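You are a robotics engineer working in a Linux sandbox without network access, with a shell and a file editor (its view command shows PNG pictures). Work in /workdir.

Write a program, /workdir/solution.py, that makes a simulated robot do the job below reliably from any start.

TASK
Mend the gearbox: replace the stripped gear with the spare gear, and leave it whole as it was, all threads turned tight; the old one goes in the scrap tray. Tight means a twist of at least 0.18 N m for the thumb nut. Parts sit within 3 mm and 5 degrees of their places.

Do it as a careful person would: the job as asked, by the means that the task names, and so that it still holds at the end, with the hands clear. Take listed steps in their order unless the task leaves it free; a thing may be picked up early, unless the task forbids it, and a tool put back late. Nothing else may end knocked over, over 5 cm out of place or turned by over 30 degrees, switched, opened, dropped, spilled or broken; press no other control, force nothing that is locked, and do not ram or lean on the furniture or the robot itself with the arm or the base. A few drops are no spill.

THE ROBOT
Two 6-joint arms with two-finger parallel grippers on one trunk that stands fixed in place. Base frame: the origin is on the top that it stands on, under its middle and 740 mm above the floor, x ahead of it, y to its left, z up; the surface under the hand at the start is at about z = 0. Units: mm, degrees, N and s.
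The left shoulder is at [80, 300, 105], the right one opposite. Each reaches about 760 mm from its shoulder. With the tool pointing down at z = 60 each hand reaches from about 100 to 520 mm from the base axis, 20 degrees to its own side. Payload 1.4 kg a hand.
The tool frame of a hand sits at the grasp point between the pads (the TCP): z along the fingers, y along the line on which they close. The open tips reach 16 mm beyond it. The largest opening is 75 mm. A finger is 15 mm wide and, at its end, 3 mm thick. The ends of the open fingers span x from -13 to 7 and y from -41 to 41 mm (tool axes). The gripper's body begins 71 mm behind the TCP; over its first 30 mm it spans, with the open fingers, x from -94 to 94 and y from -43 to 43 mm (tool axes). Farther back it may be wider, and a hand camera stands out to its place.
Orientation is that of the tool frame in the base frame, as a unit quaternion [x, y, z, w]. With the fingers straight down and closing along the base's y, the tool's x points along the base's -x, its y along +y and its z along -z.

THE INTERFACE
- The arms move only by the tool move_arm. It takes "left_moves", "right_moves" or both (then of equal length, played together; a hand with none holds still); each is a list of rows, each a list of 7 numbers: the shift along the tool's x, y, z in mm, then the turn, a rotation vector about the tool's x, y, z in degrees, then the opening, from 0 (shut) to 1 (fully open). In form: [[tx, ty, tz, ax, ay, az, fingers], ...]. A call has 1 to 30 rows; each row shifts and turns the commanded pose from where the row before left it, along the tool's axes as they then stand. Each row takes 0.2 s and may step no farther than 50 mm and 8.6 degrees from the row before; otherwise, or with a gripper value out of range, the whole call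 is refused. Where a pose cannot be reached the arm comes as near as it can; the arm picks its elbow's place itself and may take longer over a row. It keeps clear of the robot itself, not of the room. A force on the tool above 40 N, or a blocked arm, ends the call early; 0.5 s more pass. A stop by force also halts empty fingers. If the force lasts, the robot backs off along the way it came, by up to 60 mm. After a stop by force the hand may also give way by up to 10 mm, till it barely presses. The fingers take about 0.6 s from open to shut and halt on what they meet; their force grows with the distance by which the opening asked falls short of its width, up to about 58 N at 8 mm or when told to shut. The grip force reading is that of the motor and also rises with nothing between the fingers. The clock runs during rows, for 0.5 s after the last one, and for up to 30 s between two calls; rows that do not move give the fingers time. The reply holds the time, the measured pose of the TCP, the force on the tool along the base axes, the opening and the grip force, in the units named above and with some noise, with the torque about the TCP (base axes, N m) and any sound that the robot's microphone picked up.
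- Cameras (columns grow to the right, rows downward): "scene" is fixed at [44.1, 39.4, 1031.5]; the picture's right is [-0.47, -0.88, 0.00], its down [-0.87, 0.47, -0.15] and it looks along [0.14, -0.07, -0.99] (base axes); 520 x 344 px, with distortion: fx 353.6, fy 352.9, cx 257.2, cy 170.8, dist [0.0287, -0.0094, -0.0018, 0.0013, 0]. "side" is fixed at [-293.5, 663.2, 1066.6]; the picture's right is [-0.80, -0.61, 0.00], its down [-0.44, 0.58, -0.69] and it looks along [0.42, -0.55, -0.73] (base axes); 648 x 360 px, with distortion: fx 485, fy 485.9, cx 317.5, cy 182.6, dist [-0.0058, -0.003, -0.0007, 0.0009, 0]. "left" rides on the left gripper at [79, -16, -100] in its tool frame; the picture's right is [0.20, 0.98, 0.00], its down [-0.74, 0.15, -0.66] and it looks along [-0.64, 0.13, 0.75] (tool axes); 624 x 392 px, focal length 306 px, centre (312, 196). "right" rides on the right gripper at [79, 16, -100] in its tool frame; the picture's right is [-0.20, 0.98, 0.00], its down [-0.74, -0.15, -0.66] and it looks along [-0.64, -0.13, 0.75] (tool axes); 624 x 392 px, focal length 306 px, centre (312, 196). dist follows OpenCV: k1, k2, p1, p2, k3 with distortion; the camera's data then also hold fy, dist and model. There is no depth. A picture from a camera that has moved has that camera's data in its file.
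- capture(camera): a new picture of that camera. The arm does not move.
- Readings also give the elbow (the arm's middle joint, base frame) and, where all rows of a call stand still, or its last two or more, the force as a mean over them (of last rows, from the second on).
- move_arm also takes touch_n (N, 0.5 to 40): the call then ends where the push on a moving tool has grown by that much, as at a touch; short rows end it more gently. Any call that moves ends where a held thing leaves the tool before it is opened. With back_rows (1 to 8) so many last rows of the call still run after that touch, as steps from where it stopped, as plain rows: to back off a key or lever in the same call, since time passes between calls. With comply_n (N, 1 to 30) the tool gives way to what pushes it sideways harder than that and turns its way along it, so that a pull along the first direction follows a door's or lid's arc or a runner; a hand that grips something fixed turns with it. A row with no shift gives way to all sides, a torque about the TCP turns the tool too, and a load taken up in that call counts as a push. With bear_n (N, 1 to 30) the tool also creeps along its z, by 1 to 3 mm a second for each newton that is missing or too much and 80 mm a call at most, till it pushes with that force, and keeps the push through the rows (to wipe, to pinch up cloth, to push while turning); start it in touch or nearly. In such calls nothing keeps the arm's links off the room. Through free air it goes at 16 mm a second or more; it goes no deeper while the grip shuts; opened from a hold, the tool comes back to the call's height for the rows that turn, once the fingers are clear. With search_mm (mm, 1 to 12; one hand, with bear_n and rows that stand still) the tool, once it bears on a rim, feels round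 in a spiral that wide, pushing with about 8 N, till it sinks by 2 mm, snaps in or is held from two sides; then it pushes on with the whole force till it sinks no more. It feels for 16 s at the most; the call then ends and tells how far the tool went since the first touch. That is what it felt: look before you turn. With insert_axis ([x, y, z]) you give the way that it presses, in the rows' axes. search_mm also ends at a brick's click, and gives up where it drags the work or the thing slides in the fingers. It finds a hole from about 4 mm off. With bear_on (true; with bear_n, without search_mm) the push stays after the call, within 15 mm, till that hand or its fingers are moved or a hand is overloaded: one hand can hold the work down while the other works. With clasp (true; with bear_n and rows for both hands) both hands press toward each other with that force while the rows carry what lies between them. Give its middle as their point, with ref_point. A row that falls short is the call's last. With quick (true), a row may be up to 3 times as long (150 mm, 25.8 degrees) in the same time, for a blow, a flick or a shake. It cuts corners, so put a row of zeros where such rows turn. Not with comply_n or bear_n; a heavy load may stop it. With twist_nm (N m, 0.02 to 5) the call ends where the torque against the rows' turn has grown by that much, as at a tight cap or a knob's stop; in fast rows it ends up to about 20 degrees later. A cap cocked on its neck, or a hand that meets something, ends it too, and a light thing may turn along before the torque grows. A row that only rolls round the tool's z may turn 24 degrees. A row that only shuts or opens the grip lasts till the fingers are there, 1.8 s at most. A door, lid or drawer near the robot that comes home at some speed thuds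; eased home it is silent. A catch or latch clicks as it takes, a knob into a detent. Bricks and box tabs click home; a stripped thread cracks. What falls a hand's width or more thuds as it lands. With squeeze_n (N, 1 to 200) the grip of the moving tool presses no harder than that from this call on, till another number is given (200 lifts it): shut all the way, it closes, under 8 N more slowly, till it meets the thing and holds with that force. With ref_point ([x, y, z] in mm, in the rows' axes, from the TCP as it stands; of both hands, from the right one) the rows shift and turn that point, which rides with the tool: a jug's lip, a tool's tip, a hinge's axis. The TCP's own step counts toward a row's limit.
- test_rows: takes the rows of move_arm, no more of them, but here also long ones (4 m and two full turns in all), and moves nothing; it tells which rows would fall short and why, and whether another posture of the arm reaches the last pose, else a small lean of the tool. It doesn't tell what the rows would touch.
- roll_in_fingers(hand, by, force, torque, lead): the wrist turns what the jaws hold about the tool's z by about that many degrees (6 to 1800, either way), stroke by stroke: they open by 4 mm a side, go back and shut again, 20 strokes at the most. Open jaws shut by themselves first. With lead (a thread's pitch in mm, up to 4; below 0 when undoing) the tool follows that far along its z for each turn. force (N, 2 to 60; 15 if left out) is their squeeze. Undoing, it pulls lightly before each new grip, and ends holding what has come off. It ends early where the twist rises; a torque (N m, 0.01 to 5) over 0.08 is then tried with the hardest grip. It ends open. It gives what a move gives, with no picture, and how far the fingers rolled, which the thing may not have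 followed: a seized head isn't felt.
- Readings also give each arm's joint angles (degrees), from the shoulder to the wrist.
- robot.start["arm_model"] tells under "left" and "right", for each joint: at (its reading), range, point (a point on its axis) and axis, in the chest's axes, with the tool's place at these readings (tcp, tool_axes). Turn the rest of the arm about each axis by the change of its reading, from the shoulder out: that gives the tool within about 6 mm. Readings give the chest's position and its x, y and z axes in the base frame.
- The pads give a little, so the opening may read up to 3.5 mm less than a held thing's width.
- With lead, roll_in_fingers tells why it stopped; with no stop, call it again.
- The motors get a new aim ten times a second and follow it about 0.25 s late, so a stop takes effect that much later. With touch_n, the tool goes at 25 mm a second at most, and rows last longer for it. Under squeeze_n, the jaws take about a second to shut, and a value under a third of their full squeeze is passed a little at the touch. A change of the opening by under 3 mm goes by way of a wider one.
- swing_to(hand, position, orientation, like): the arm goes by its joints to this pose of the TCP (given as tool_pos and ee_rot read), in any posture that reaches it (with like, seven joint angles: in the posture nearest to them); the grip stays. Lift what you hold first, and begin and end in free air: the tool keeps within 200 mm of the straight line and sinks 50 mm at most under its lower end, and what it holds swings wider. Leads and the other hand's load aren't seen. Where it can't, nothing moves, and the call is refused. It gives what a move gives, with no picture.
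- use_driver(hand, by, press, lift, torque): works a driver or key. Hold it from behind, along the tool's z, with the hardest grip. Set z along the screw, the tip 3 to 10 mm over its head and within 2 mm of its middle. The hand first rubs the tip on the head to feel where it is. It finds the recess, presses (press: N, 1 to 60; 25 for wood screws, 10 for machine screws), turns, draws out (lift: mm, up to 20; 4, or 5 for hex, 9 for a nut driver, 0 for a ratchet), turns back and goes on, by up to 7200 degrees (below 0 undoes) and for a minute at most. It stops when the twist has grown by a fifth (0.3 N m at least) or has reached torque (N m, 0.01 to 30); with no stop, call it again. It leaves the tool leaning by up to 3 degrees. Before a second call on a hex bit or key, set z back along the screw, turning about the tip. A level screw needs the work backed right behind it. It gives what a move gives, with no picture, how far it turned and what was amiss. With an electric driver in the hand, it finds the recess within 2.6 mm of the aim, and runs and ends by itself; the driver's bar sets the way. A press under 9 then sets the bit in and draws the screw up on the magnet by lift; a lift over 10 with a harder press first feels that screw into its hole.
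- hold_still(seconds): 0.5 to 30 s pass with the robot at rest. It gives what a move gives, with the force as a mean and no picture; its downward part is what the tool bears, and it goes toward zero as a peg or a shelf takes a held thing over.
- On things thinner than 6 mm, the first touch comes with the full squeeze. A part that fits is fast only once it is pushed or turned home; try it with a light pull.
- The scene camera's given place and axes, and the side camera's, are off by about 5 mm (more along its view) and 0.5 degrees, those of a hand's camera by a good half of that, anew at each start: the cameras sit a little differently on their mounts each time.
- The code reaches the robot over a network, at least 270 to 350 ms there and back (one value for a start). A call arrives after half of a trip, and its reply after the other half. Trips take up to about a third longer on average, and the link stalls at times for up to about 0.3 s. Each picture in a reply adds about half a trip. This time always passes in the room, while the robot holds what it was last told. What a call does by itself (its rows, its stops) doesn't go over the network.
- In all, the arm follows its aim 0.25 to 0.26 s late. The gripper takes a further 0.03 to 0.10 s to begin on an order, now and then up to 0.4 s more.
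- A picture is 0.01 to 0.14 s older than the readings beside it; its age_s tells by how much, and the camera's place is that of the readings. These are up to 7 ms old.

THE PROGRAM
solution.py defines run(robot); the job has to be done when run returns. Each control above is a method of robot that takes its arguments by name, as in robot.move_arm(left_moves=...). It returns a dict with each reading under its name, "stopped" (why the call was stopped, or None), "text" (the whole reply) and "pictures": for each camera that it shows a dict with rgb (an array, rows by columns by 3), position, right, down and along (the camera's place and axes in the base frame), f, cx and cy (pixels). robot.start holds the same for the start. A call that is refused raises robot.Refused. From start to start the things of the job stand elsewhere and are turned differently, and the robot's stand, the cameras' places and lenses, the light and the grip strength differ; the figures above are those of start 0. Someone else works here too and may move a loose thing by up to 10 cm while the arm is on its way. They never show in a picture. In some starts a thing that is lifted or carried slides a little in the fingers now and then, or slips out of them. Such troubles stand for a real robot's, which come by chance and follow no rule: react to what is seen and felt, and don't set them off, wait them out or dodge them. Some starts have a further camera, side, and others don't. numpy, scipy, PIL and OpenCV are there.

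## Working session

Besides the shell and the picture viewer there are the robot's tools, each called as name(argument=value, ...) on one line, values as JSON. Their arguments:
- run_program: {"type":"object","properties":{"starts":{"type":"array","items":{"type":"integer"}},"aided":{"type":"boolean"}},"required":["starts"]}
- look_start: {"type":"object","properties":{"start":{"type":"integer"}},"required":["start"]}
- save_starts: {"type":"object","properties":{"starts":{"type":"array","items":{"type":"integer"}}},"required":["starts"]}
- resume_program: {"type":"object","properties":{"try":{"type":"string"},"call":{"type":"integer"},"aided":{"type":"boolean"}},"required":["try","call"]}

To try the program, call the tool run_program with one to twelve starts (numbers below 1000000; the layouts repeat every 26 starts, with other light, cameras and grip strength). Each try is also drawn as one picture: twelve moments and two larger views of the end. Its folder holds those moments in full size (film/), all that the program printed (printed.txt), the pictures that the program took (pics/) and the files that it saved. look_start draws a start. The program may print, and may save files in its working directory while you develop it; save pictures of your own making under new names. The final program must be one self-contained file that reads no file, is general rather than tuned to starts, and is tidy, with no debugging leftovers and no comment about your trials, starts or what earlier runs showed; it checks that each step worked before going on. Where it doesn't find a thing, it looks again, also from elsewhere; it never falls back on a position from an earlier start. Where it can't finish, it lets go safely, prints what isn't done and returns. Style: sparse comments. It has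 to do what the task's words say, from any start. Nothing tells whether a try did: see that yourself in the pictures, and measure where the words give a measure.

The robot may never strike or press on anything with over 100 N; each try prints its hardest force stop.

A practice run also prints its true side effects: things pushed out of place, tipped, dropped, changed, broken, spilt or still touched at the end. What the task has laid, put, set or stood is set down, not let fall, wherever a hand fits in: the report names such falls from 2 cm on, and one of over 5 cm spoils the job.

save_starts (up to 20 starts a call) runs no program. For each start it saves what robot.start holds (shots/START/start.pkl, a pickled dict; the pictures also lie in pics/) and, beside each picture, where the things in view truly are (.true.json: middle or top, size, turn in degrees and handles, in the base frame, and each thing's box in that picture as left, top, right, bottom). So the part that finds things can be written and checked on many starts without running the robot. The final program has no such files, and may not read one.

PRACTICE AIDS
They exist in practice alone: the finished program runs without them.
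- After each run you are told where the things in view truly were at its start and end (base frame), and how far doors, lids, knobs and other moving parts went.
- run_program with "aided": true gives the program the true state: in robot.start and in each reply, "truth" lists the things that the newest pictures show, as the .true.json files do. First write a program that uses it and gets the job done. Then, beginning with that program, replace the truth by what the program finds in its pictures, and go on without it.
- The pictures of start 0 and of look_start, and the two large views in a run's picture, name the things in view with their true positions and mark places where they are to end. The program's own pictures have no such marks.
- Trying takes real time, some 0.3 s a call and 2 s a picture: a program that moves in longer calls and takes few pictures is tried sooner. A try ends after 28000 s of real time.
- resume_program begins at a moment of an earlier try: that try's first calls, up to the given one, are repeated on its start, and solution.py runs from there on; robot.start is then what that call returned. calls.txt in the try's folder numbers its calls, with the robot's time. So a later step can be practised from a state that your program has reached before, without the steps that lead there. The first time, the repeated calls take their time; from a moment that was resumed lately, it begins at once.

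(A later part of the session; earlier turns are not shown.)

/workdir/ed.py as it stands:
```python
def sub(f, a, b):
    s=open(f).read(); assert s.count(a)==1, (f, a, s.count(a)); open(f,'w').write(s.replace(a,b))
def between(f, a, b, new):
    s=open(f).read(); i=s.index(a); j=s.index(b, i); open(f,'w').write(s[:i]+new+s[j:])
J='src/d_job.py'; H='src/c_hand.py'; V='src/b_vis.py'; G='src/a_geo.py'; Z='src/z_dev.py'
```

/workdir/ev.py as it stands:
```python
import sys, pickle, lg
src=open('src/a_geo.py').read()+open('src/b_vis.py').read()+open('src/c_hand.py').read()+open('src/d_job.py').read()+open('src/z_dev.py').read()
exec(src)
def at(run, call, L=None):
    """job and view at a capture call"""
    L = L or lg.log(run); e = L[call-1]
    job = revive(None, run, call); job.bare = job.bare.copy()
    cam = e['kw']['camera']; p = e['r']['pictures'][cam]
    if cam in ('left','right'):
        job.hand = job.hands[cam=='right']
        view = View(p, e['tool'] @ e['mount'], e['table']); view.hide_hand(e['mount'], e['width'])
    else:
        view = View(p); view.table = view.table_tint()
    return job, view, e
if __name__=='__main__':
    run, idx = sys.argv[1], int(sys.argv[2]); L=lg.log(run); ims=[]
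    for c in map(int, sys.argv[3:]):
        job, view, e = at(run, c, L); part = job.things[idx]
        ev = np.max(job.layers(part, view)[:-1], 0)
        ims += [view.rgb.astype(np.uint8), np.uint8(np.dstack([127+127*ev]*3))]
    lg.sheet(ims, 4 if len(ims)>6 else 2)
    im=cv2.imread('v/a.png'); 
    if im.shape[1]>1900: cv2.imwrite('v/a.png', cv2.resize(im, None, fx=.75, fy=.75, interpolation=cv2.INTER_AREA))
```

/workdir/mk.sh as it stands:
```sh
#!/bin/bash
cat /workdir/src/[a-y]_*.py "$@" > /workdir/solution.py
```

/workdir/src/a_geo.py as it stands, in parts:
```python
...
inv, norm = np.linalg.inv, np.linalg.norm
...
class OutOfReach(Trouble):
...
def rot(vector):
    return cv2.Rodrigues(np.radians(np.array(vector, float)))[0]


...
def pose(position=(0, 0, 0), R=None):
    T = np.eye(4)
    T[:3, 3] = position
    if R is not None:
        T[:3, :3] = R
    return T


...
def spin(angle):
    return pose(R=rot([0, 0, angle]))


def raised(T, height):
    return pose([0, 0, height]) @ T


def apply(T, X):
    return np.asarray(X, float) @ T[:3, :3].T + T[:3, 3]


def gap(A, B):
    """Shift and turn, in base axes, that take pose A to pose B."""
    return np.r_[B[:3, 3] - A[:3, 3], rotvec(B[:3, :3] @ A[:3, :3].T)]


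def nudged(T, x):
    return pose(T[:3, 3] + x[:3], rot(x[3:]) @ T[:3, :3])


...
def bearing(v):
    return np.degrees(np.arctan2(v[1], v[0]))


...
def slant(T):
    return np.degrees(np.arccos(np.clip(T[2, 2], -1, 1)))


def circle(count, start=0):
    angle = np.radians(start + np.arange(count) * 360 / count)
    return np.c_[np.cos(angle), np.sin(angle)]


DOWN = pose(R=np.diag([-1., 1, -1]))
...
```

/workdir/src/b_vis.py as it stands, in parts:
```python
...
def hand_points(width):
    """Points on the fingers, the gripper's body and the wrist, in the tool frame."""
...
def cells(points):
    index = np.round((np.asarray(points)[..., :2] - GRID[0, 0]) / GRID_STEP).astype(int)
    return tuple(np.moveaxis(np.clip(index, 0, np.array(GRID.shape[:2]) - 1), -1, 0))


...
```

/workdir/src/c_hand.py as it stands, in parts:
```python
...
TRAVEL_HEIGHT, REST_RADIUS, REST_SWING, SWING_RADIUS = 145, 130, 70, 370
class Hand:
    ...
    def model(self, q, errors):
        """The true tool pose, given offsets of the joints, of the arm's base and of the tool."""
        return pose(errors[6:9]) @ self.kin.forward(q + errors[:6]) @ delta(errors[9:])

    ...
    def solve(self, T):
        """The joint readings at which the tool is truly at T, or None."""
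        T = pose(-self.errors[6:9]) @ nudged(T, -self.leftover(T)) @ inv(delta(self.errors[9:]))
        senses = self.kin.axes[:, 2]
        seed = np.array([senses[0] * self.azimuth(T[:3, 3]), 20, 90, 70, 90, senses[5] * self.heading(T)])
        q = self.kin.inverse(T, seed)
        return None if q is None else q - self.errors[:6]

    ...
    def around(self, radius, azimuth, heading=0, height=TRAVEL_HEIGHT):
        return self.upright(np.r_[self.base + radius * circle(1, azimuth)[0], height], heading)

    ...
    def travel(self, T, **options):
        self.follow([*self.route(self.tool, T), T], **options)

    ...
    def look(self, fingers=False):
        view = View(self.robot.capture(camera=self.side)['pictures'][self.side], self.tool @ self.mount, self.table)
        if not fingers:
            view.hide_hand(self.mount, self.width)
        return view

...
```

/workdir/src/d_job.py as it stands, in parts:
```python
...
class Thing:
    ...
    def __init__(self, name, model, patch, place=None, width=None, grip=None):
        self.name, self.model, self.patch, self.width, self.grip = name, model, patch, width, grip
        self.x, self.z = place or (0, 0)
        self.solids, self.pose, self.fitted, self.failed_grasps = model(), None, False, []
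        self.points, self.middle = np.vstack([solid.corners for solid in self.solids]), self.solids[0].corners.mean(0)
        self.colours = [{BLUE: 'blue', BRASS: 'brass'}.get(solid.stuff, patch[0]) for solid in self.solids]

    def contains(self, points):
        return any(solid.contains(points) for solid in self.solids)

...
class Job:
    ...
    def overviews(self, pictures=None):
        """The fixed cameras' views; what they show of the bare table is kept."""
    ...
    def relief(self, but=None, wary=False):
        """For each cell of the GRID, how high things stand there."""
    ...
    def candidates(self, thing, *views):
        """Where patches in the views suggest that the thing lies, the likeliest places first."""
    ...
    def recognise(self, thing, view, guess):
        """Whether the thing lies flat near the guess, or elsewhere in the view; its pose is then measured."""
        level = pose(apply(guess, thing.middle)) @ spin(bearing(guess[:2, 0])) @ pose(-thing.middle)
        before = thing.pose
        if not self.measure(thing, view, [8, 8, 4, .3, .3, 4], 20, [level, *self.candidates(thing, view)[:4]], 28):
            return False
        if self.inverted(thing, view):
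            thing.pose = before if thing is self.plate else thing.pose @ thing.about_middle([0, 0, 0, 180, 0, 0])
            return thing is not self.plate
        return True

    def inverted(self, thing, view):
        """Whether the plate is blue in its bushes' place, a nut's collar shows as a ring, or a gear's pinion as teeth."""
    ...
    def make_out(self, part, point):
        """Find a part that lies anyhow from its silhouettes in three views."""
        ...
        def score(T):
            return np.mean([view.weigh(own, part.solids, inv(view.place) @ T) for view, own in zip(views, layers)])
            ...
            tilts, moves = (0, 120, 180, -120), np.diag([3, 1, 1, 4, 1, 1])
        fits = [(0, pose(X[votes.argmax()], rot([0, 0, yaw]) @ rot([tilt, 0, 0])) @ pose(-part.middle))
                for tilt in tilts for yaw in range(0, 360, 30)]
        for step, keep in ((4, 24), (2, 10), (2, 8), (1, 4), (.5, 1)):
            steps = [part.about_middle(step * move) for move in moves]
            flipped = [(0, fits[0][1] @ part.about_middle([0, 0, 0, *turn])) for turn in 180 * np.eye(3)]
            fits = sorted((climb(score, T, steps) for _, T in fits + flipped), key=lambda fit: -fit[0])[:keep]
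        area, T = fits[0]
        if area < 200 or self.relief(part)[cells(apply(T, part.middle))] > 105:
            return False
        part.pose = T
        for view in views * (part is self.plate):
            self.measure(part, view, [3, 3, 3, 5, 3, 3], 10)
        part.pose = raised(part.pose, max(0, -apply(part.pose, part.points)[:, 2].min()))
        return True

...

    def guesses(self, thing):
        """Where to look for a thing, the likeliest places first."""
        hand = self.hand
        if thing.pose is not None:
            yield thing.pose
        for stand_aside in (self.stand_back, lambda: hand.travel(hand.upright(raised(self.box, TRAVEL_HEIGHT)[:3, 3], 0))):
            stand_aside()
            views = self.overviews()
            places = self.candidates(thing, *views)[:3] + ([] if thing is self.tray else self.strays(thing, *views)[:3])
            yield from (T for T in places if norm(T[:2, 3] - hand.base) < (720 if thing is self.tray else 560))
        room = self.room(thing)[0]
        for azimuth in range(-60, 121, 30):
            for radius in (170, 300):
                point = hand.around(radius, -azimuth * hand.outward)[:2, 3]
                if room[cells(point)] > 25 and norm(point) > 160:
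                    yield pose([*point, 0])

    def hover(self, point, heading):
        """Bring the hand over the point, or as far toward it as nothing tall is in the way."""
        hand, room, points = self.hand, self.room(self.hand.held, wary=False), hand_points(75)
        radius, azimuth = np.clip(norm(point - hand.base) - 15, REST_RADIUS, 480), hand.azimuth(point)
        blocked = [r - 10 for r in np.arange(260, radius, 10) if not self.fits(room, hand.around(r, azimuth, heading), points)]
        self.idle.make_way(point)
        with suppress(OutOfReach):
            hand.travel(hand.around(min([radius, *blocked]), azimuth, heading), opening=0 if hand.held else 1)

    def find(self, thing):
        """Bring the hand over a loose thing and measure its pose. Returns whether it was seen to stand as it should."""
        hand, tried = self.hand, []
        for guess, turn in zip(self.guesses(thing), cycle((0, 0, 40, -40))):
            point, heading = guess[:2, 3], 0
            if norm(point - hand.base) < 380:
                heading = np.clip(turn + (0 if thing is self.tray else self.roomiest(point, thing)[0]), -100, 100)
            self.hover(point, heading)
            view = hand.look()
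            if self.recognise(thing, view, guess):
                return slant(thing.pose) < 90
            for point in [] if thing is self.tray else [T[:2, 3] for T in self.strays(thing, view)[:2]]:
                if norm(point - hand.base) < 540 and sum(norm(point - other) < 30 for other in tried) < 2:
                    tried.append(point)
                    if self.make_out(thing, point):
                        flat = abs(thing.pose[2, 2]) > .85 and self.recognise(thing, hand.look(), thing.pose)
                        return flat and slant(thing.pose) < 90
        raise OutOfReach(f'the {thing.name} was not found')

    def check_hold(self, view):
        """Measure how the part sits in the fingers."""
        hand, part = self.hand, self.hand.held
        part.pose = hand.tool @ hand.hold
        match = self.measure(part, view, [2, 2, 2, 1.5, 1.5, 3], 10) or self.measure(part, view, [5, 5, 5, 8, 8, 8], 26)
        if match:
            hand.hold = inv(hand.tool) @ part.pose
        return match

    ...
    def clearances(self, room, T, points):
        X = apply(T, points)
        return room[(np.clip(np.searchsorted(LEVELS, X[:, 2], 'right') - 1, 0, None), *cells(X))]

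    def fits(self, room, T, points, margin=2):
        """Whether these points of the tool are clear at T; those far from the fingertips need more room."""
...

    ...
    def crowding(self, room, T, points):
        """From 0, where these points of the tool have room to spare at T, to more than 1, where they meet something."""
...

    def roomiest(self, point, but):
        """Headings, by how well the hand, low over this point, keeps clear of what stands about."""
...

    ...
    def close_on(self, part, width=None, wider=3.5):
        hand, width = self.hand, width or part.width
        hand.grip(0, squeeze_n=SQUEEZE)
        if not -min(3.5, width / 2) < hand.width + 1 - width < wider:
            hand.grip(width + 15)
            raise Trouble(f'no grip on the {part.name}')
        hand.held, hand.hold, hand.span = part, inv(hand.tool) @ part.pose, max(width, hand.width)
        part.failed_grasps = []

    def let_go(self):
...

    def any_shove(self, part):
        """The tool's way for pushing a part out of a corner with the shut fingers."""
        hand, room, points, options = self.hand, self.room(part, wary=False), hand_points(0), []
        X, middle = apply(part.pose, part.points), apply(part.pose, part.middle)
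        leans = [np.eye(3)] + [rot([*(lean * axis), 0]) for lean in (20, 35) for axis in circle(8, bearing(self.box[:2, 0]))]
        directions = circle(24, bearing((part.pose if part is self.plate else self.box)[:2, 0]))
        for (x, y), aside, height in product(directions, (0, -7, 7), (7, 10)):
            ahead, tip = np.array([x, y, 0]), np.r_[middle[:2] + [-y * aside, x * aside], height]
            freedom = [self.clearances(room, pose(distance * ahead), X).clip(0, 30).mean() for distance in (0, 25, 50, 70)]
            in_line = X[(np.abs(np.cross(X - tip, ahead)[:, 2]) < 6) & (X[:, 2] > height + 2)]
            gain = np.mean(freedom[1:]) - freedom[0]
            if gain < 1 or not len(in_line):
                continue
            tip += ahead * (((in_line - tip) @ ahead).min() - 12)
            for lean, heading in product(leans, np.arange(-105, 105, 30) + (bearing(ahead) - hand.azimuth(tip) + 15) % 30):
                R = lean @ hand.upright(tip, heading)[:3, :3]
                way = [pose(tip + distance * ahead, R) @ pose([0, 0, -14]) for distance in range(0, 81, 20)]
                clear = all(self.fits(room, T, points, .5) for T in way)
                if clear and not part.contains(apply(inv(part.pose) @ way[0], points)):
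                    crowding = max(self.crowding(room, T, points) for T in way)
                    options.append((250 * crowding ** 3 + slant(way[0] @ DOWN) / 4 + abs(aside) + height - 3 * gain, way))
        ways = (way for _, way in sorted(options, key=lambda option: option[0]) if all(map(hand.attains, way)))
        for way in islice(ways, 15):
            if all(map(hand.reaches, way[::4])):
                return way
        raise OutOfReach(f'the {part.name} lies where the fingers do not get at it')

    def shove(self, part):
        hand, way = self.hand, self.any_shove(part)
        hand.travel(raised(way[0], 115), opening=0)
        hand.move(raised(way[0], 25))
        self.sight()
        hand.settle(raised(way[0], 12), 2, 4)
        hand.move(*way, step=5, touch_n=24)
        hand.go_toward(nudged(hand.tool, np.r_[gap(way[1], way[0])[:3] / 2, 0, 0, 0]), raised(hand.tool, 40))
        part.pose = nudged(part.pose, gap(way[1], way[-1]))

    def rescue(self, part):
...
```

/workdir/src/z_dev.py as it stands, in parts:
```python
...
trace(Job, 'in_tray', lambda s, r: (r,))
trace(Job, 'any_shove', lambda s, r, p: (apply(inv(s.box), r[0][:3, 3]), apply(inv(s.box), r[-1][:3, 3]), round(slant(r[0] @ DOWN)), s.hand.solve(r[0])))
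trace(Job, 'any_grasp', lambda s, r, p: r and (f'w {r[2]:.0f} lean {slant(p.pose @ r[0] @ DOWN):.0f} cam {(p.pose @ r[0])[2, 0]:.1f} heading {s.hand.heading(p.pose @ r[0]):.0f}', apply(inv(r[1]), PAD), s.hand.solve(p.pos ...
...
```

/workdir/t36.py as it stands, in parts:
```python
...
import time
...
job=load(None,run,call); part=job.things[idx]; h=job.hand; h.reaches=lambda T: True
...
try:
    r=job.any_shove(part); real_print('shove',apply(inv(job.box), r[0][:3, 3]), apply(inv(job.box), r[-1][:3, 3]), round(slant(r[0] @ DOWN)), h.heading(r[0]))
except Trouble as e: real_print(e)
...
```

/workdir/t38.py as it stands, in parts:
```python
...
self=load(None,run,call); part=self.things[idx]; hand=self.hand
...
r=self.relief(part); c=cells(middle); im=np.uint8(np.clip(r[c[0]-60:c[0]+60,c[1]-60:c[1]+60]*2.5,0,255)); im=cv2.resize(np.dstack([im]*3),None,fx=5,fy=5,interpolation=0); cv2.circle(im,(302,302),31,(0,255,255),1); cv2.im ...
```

View /workdir/v/a.png

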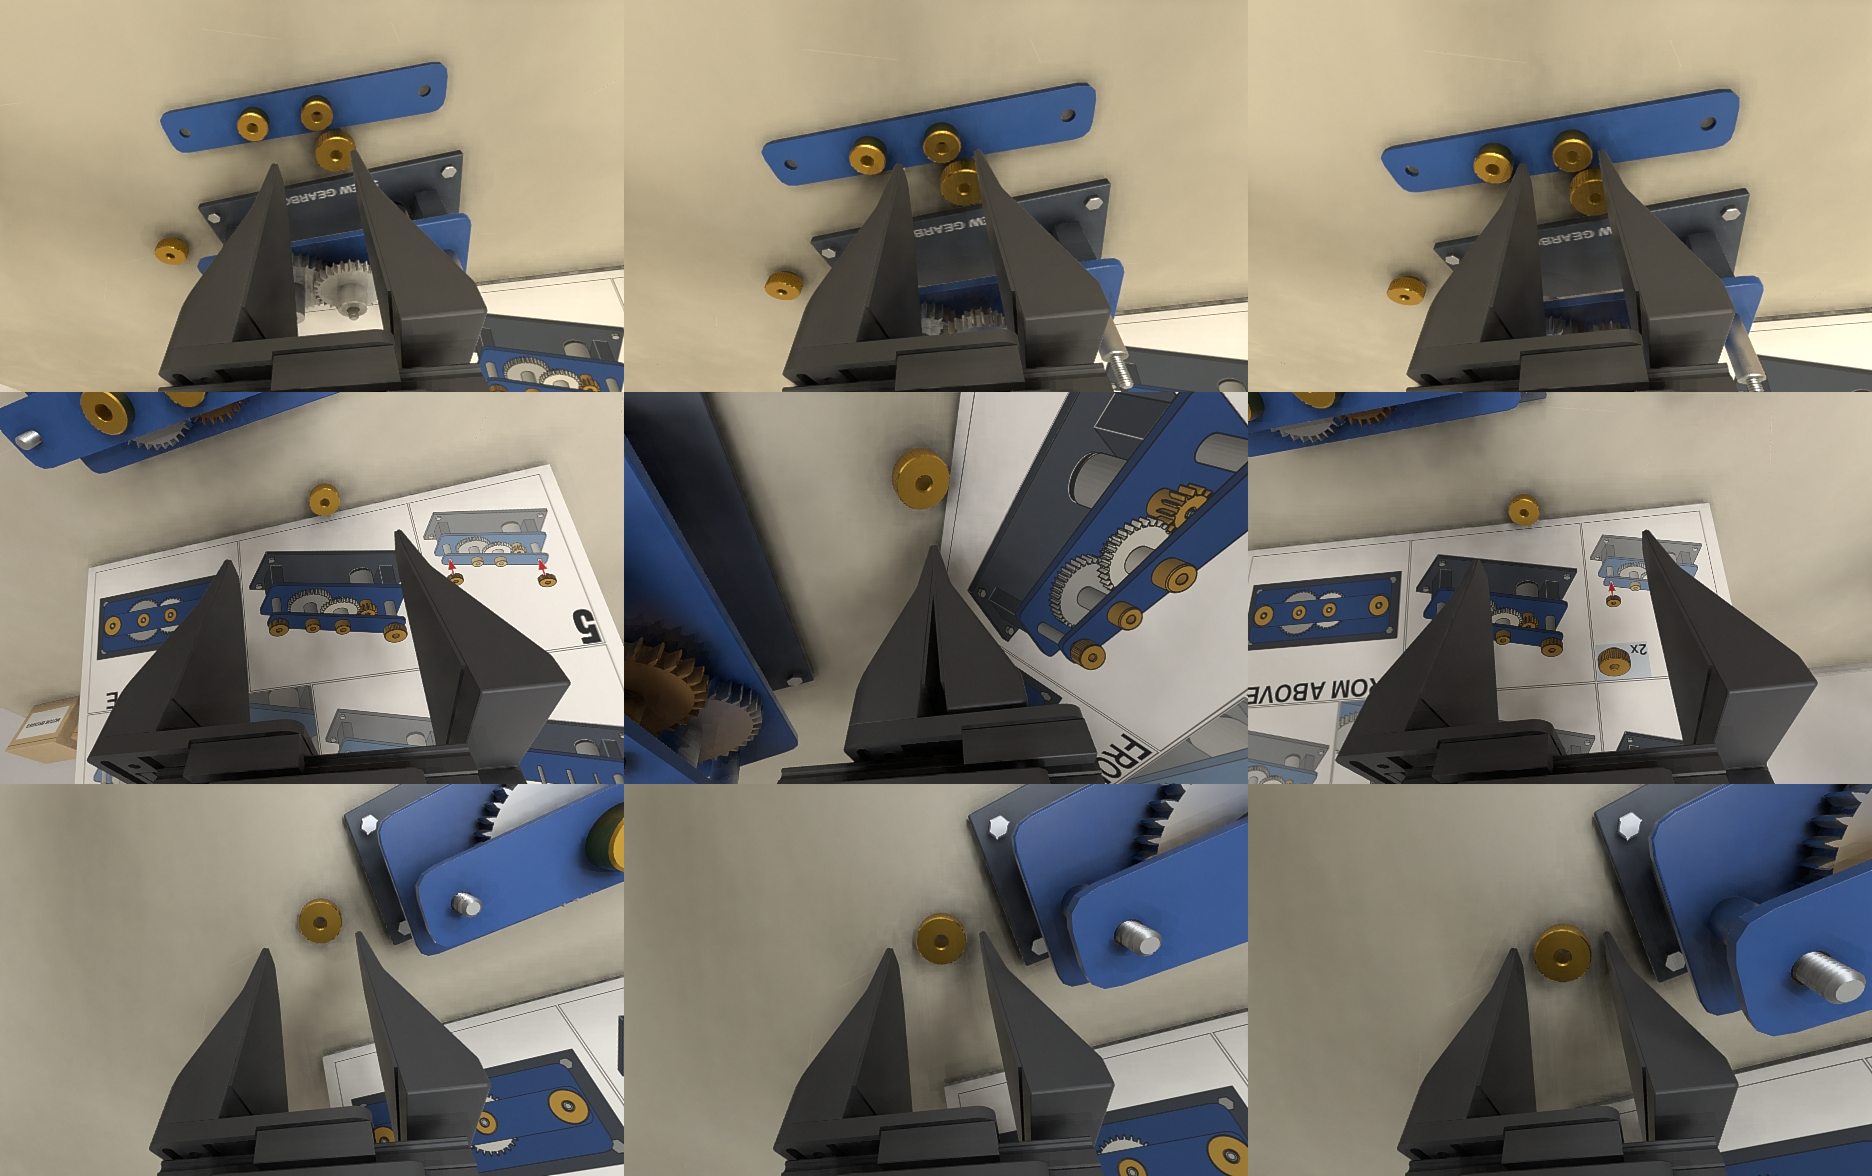

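```bash
cd /workdir && python - <<'EOF'
from ed import *
sub(J, "self.solids, self.pose, self.fitted, self.failed_grasps = model(), None, False, []", "self.solids, self.pose, self.fitted, self.upset, self.failed_grasps = model(), None, False, False, []")
sub(J, """            return thing is not self.plate
        return True
""", """            return thing is not self.plate
        thing.upset = False
        return True
""")
sub(J, "        part.failed_grasps = []\n", "        part.upset, part.failed_grasps = True, []\n")
between(J, "    def guesses(self, thing):", "    def hover(self", '''    def guesses(self, thing, thorough):
        """Where to look for a thing, the likeliest places first."""
        hand = self.hand
        if thing.pose is not None:
            yield thing.pose
        for stand_aside in (self.stand_back, lambda: hand.travel(hand.upright(apply(self.box, [0, 0, TRAVEL_HEIGHT]), 0))):
            stand_aside()
            views = self.overviews()
            yield from self.candidates(thing, *views)[:4]
            if thorough and thing is not self.tray:
                yield from (T for T in self.strays(thing, *views)[:3] if norm(T[:2, 3] - hand.base) < 560)
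        room = self.room(thing)[0]
        for azimuth, radius in product(range(-60, 121, 30), (170, 300)):
            point = hand.around(radius, -azimuth * hand.outward)[:2, 3]
            if thorough and room[cells(point)] > 25 and norm(point) > 160:
                yield pose([*point, 0])

''')
between(J, "    def find(self, thing):", "    def check_hold(self", '''    def search(self, thing, thorough):
        """Look for a thing that lies flat or, if thorough, anyhow. Returns whether it stands as it should, or None."""
        hand, tried = self.hand, []
        for guess, turn in zip(self.guesses(thing, thorough), cycle((0, 0, 40, -40))):
            point, heading = guess[:2, 3], 0
            if norm(point - hand.base) < 380:
                heading = np.clip(turn + (0 if thing is self.tray else self.roomiest(point, thing)[0]), -100, 100)
            self.hover(point, heading)
            view = hand.look()
            if self.recognise(thing, view, guess):
                return slant(thing.pose) < 90
            strays = self.strays(thing, view) if thorough and thing is not self.tray else []
            for point in (T[:2, 3] for T in strays[:2]):
                if norm(point - hand.base) < 540 and sum(norm(point - other) < 30 for other in tried) < 2:
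                    tried.append(point)
                    if self.make_out(thing, point):
                        flat = abs(thing.pose[2, 2]) > .85 and self.recognise(thing, hand.look(), thing.pose)
                        return flat and slant(thing.pose) < 90
        return None

    def find(self, thing):
        """Bring the hand over a loose thing and measure its pose. Returns whether it was seen to stand as it should."""
        for thorough in sorted({thing.upset, True}):
            upright = self.search(thing, thorough)
            if upright is not None:
                return upright
        raise OutOfReach(f'the {thing.name} was not found')

''')
sub(J, """        if area < 200 or self.relief""", """        swollen = T @ pose(part.middle) @ np.diag([1.4, 1.4, 1.4, 1]) @ pose(-part.middle)
        self.dbg = area, score(swollen)
        if area < 200 or self.relief""")
sub(J, "        part.pose = nudged(part.pose, gap(way[1], way[-1]))\n", "        part.pose, part.upset = nudged(part.pose, gap(way[1], way[-1])), True\n")
between(J, "    def any_shove(self, part):", "    def shove(self", '''    def any_shove(self, part):
        """The tool's way for pushing a part out of a corner, and the opening; spread fingers keep the part between them."""
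        hand, room, options = self.hand, self.room(part, wary=False), []
        X, middle = apply(part.pose, part.points), apply(part.pose, part.middle)
        leans = [np.eye(3)] + [rot([*(lean * axis), 0]) for lean in (20, 35) for axis in circle(8, bearing(self.box[:2, 0]))]
        directions = circle(24, bearing((part.pose if part is self.plate else self.box)[:2, 0]))
        for (x, y), aside, height in product(directions, (0, -7, 7), (7, 10)):
            ahead, tip = np.array([x, y, 0]), np.r_[middle[:2] + [-y * aside, x * aside], height]
            freedom = [self.clearances(room, pose(distance * ahead), X).clip(0, 30).mean() for distance in (0, 25, 50, 70)]
            in_line = X[(np.abs(np.cross(X - tip, ahead)[:, 2]) < 6) & (X[:, 2] > height)]
            gain = np.mean(freedom[1:]) - freedom[0]
            if gain < 1 or not len(in_line):
                continue
            tip += ahead * (((in_line - tip) @ ahead).min() - 14)
            stances = [(turn, 0) for turn in range(0, 360, 30)] + [(turn, .4 * part.patch[3]) for turn in (0, 180) if not aside]
            for lean, (turn, spread) in product(leans, stances):
                R, points = lean @ (spin(bearing(ahead) + turn) @ DOWN)[:3, :3], hand_points(spread)
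                way = [pose(tip + distance * ahead, R) @ pose([0, 0, -14]) for distance in range(0, 81, 20)]
                clear = abs(hand.heading(way[0])) < 112 and all(self.fits(room, T, points, .5) for T in way)
                if clear and not part.contains(apply(inv(part.pose) @ way[0], points)):
                    cost = 250 * max(self.crowding(room, T, points) for T in way) ** 3 + slant(way[0] @ DOWN) / 4
                    options.append((cost + abs(aside) + height - 3 * gain + 60 * (not spread), way, spread))
        options = (option[1:] for option in sorted(options, key=lambda option: option[0]) if all(map(hand.attains, option[1])))
        for way, spread in islice(options, 15):
            if all(map(hand.reaches, way[::4])):
                return way, spread
        raise OutOfReach(f'the {part.name} lies where the fingers do not get at it')

''')
sub(J, """        hand, way = self.hand, self.any_shove(part)
        hand.travel(raised(way[0], 115), opening=0)
""", """        hand, (way, spread) = self.hand, self.any_shove(part)
        hand.travel(raised(way[0], 115), opening=spread / 75)
""")
sub(Z, "lambda s, r, p: (apply(inv(s.box), r[0][:3, 3]), apply(inv(s.box), r[-1][:3, 3]), round(slant(r[0] @ DOWN)), s.hand.solve(r[0])))", "lambda s, r, p: (apply(inv(s.box), r[0][0][:3, 3]), apply(inv(s.box), r[0][-1][:3, 3]), round(slant(r[0][0] @ DOWN)), r[1], s.hand.solve(r[0][0])))")
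sub('t36.py', "r=job.any_shove(part); real_print('shove',", "r,sp=job.any_shove(part); real_print('shove',sp,")
sub('t32.py', "    if ok:\n", "    s+=f'area {job.dbg[0]:.0f} ratio {job.dbg[1]/(job.dbg[0]+1e-6):.2f} '\n    if ok:\n")
EOF
export OMP_NUM_THREADS=1; python t36.py 035_start22 601 0; python t36.py 036_start27 172 1;  python t36.py 036_start27 193 1; python mkcases.py; (python t32.py > v/t32_b.txt &) ; sleep 420; wc -l v/t32_b.txt
```

```text
[-111.12  -14.68    4.42] 178.30534226817412
1.192455530166626
shove 0 [-107.51    1.57   23.16] [-107.51  -78.43   23.16] 20 -37.76985705456886
1.3873944282531738
[-43.52 114.51  10.45] 0.005536690040349532
1.3734655380249023
shove 0 [-16.27 109.78  20.16] [-93.54  89.07  20.16] 20 -66.47770523559052
1.6616549491882324
[-77.6  118.13   8.89] 0.002340365496585378
1.3859646320343018
shove 0 [-107.75  114.67   23.16] [-30.48  93.96  23.16] 20 -78.37768074441155
1.712754487991333
159
159 v/t32_b.txt
```

```bash
cd /workdir && awk '{for(i=1;i<=NF;i++) if($i=="ratio") print $(i+1), $0}' v/t32_b.txt | sort -n | cut -d' ' -f2- | awk 'NR%8==0 || /FALSE|MISSED|False/ || NR>135' | cut -c1-130
```

```text
80 035_start22 288  gear False 2s area 0 ratio -66943376.16 
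60 034_start27 481  gear False 1s area 1 ratio -57.74 
65 034_start27 710  gear False 2s area 2 ratio -32.18 
98 035_start27 561 plate False 3s area 23 ratio -21.73 
106 035_start27 753 plate False 3s area 22 ratio -20.21 
102 035_start27 657 plate False 3s area 21 ratio -16.75 
108 035_start27 801 plate False 3s area 21 ratio -16.49 
100 035_start27 609 plate False 3s area 20 ratio -16.17 
104 035_start27 705 plate False 3s area 21 ratio -12.96 
73 035_start15 24  gear False 2s area 5 ratio -12.50 
35 034_start13 450  gear False 3s area 81 ratio -3.66 
59 034_start27 451  gear False 2s area 6 ratio -3.14 
138 036_start22 364  gear False 2s area 174 ratio -2.78 MISSED
96 035_start27 508 plate True 4s area 270 ratio -2.20 tilt 119 true 119 err [ 0. -1. -0.]
139 036_start22 370  gear True 2s area 234 ratio -1.47 tilt 37 FALSE
148 036_start27 432  gear True 2s area 310 ratio -1.25 tilt 130 true 140 err [-4.  1.  2.]
152 036_start27 524  gear True 2s area 325 ratio -0.93 tilt 129 true 140 err [-4.  1.  3.]
18 030_start9 70 plate True 3s area 1713 ratio -0.44 tilt 2 FALSE
140 036_start22 432  gear True 2s area 827 ratio -0.37 tilt 132 FALSE
10 028_start4 297  gear True 2s area 827 ratio -0.25 tilt 91 true 90 err [ 0.  1. -1.]
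4 028_start2 252  gear True 2s area 1329 ratio -0.21 tilt 158 true 0 err [ 2. -0.  2.] <<<<
46 034_start15 401 plate True 3s area 3568 ratio -0.18 tilt 1 true 0 err [-2.  1.  0.]
5 028_start2 313  gear True 2s area 1072 ratio -0.15 tilt 135 true 140 err [0. 1. 1.]
6 028_start2 332  gear True 2s area 1075 ratio -0.13 tilt 136 true 140 err [1. 0. 1.]
156 036_start8 228 plate True 3s area 3694 ratio -0.09 tilt 0 true 0 err [0. 1. 3.]
37 034_start13 477  gear True 2s area 1503 ratio -0.09 tilt 2 FALSE
90 035_start27 287 b nut True 2s area 514 ratio 0.01 tilt 172 true 180 err [-1. -1.  1.]
55 034_start27 235 b nut True 2s area 382 ratio 0.05 tilt 88 true 90 err [-1. -2.  3.]
68 035_start13 513  gear True 2s area 1386 ratio 0.10 tilt 9 true 11 err [-0. -1. -0.]
21 031_start9 50 plate True 4s area 3134 ratio 0.22 tilt 178 true 180 err [2. 2. 3.]
20 031_start9 25 plate True 4s area 3497 ratio 0.32 tilt 180 true 180 err [-1. -0.  3.]
61 034_start27 518  gear True 2s area 530 ratio 0.38 tilt 68 FALSE
15 029_start9 42 plate True 4s area 3081 ratio 0.39 tilt 180 true 180 err [-1. -0.  2.]
94 035_start27 455 plate True 3s area 3904 ratio 0.43 tilt 179 true 180 err [-1. -1.  0.]
29 032_start9 28 plate True 3s area 3729 ratio 0.44 tilt 172 true 180 err [-0. -1.  3.]
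48 034_start15 504 plate True 3s area 3799 ratio 0.44 tilt 173 true 180 err [-1.  1.  1.]
124 036_start17 369  gear True 2s area 1123 ratio 0.57 tilt 22 FALSE
125 036_start17 396  gear True 2s area 1171 ratio 0.58 tilt 28 FALSE
127 036_start17 450  gear True 2s area 1206 ratio 0.63 tilt 17 FALSE
130 036_start17 516  gear True 2s area 1185 ratio 0.67 tilt 29 FALSE
128 036_start17 471  gear True 2s area 1217 ratio 0.69 tilt 21 FALSE
135 036_start17 634  gear True 2s area 1230 ratio 0.69 tilt 22 FALSE
126 036_start17 423  gear True 2s area 1164 ratio 0.71 tilt 29 FALSE
129 036_start17 493  gear True 2s area 1180 ratio 0.72 tilt 24 FALSE
113 036_start12 261  gear True 2s area 760 ratio 0.74 tilt 94 FALSE
132 036_start17 569  gear True 2s area 1198 ratio 0.75 tilt 160 FALSE
133 036_start17 590  gear True 2s area 1234 ratio 0.75 tilt 20 FALSE
112 036_start12 242  gear True 2s area 741 ratio 0.76 tilt 95 FALSE
134 036_start17 611  gear True 2s area 1232 ratio 0.77 tilt 25 FALSE
131 036_start17 544  gear True 2s area 1239 ratio 0.87 tilt 25 FALSE
119 036_start17 26  gear True 2s area 1247 ratio 0.93 tilt 32 FALSE
62 034_start27 552  gear True 2s area 1376 ratio 0.97 tilt 143 FALSE
63 034_start27 578  gear True 2s area 1457 ratio 1.02 tilt 36 FALSE
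79 035_start22 267  gear True 3s area 446 ratio 1.16 tilt 28 FALSE
34 034_start13 419  gear False 2s area -227 ratio 2.77 
49 034_start16 278 b nut False 2s area -162 ratio 3.21 
```

```bash
cd /workdir && python - <<'EOF'
from ed import *
sub(J, """        self.dbg = area, score(swollen)
        if area < 200 or self.relief(part)[cells(apply(T, part.middle))] > 105:
""", """        spills = part is not self.plate and score(swollen) > .33 * area
        if area < 200 or spills or self.relief(part)[cells(apply(T, part.middle))] > 105:
""")
sub('t32.py', "    s+=f'area {job.dbg[0]:.0f} ratio {job.dbg[1]/(job.dbg[0]+1e-6):.2f} '\n", "")
EOF
./mk.sh src/z_dev.py src/zz_drop.py; grep -h -c "make_out" runs/036_*/trace.txt; for r in runs/03[456]_*; do awk -F'[][ ]' '$2<=40' $r/trace.txt | grep -E "make_out|survey" | cut -c1-90 | sed "s|^|$r |"; done | grep make_out
```

```text
2
3
4
17
5
2
0
2
11
3
runs/035_start15 [24 62s] make_out spare gear False [516.64 132.44]
runs/036_start17 [26 61s] make_out spare gear True [  85.72 -212.69] [  79.83 -227.88   16.97] 36 ([252.0, 
```

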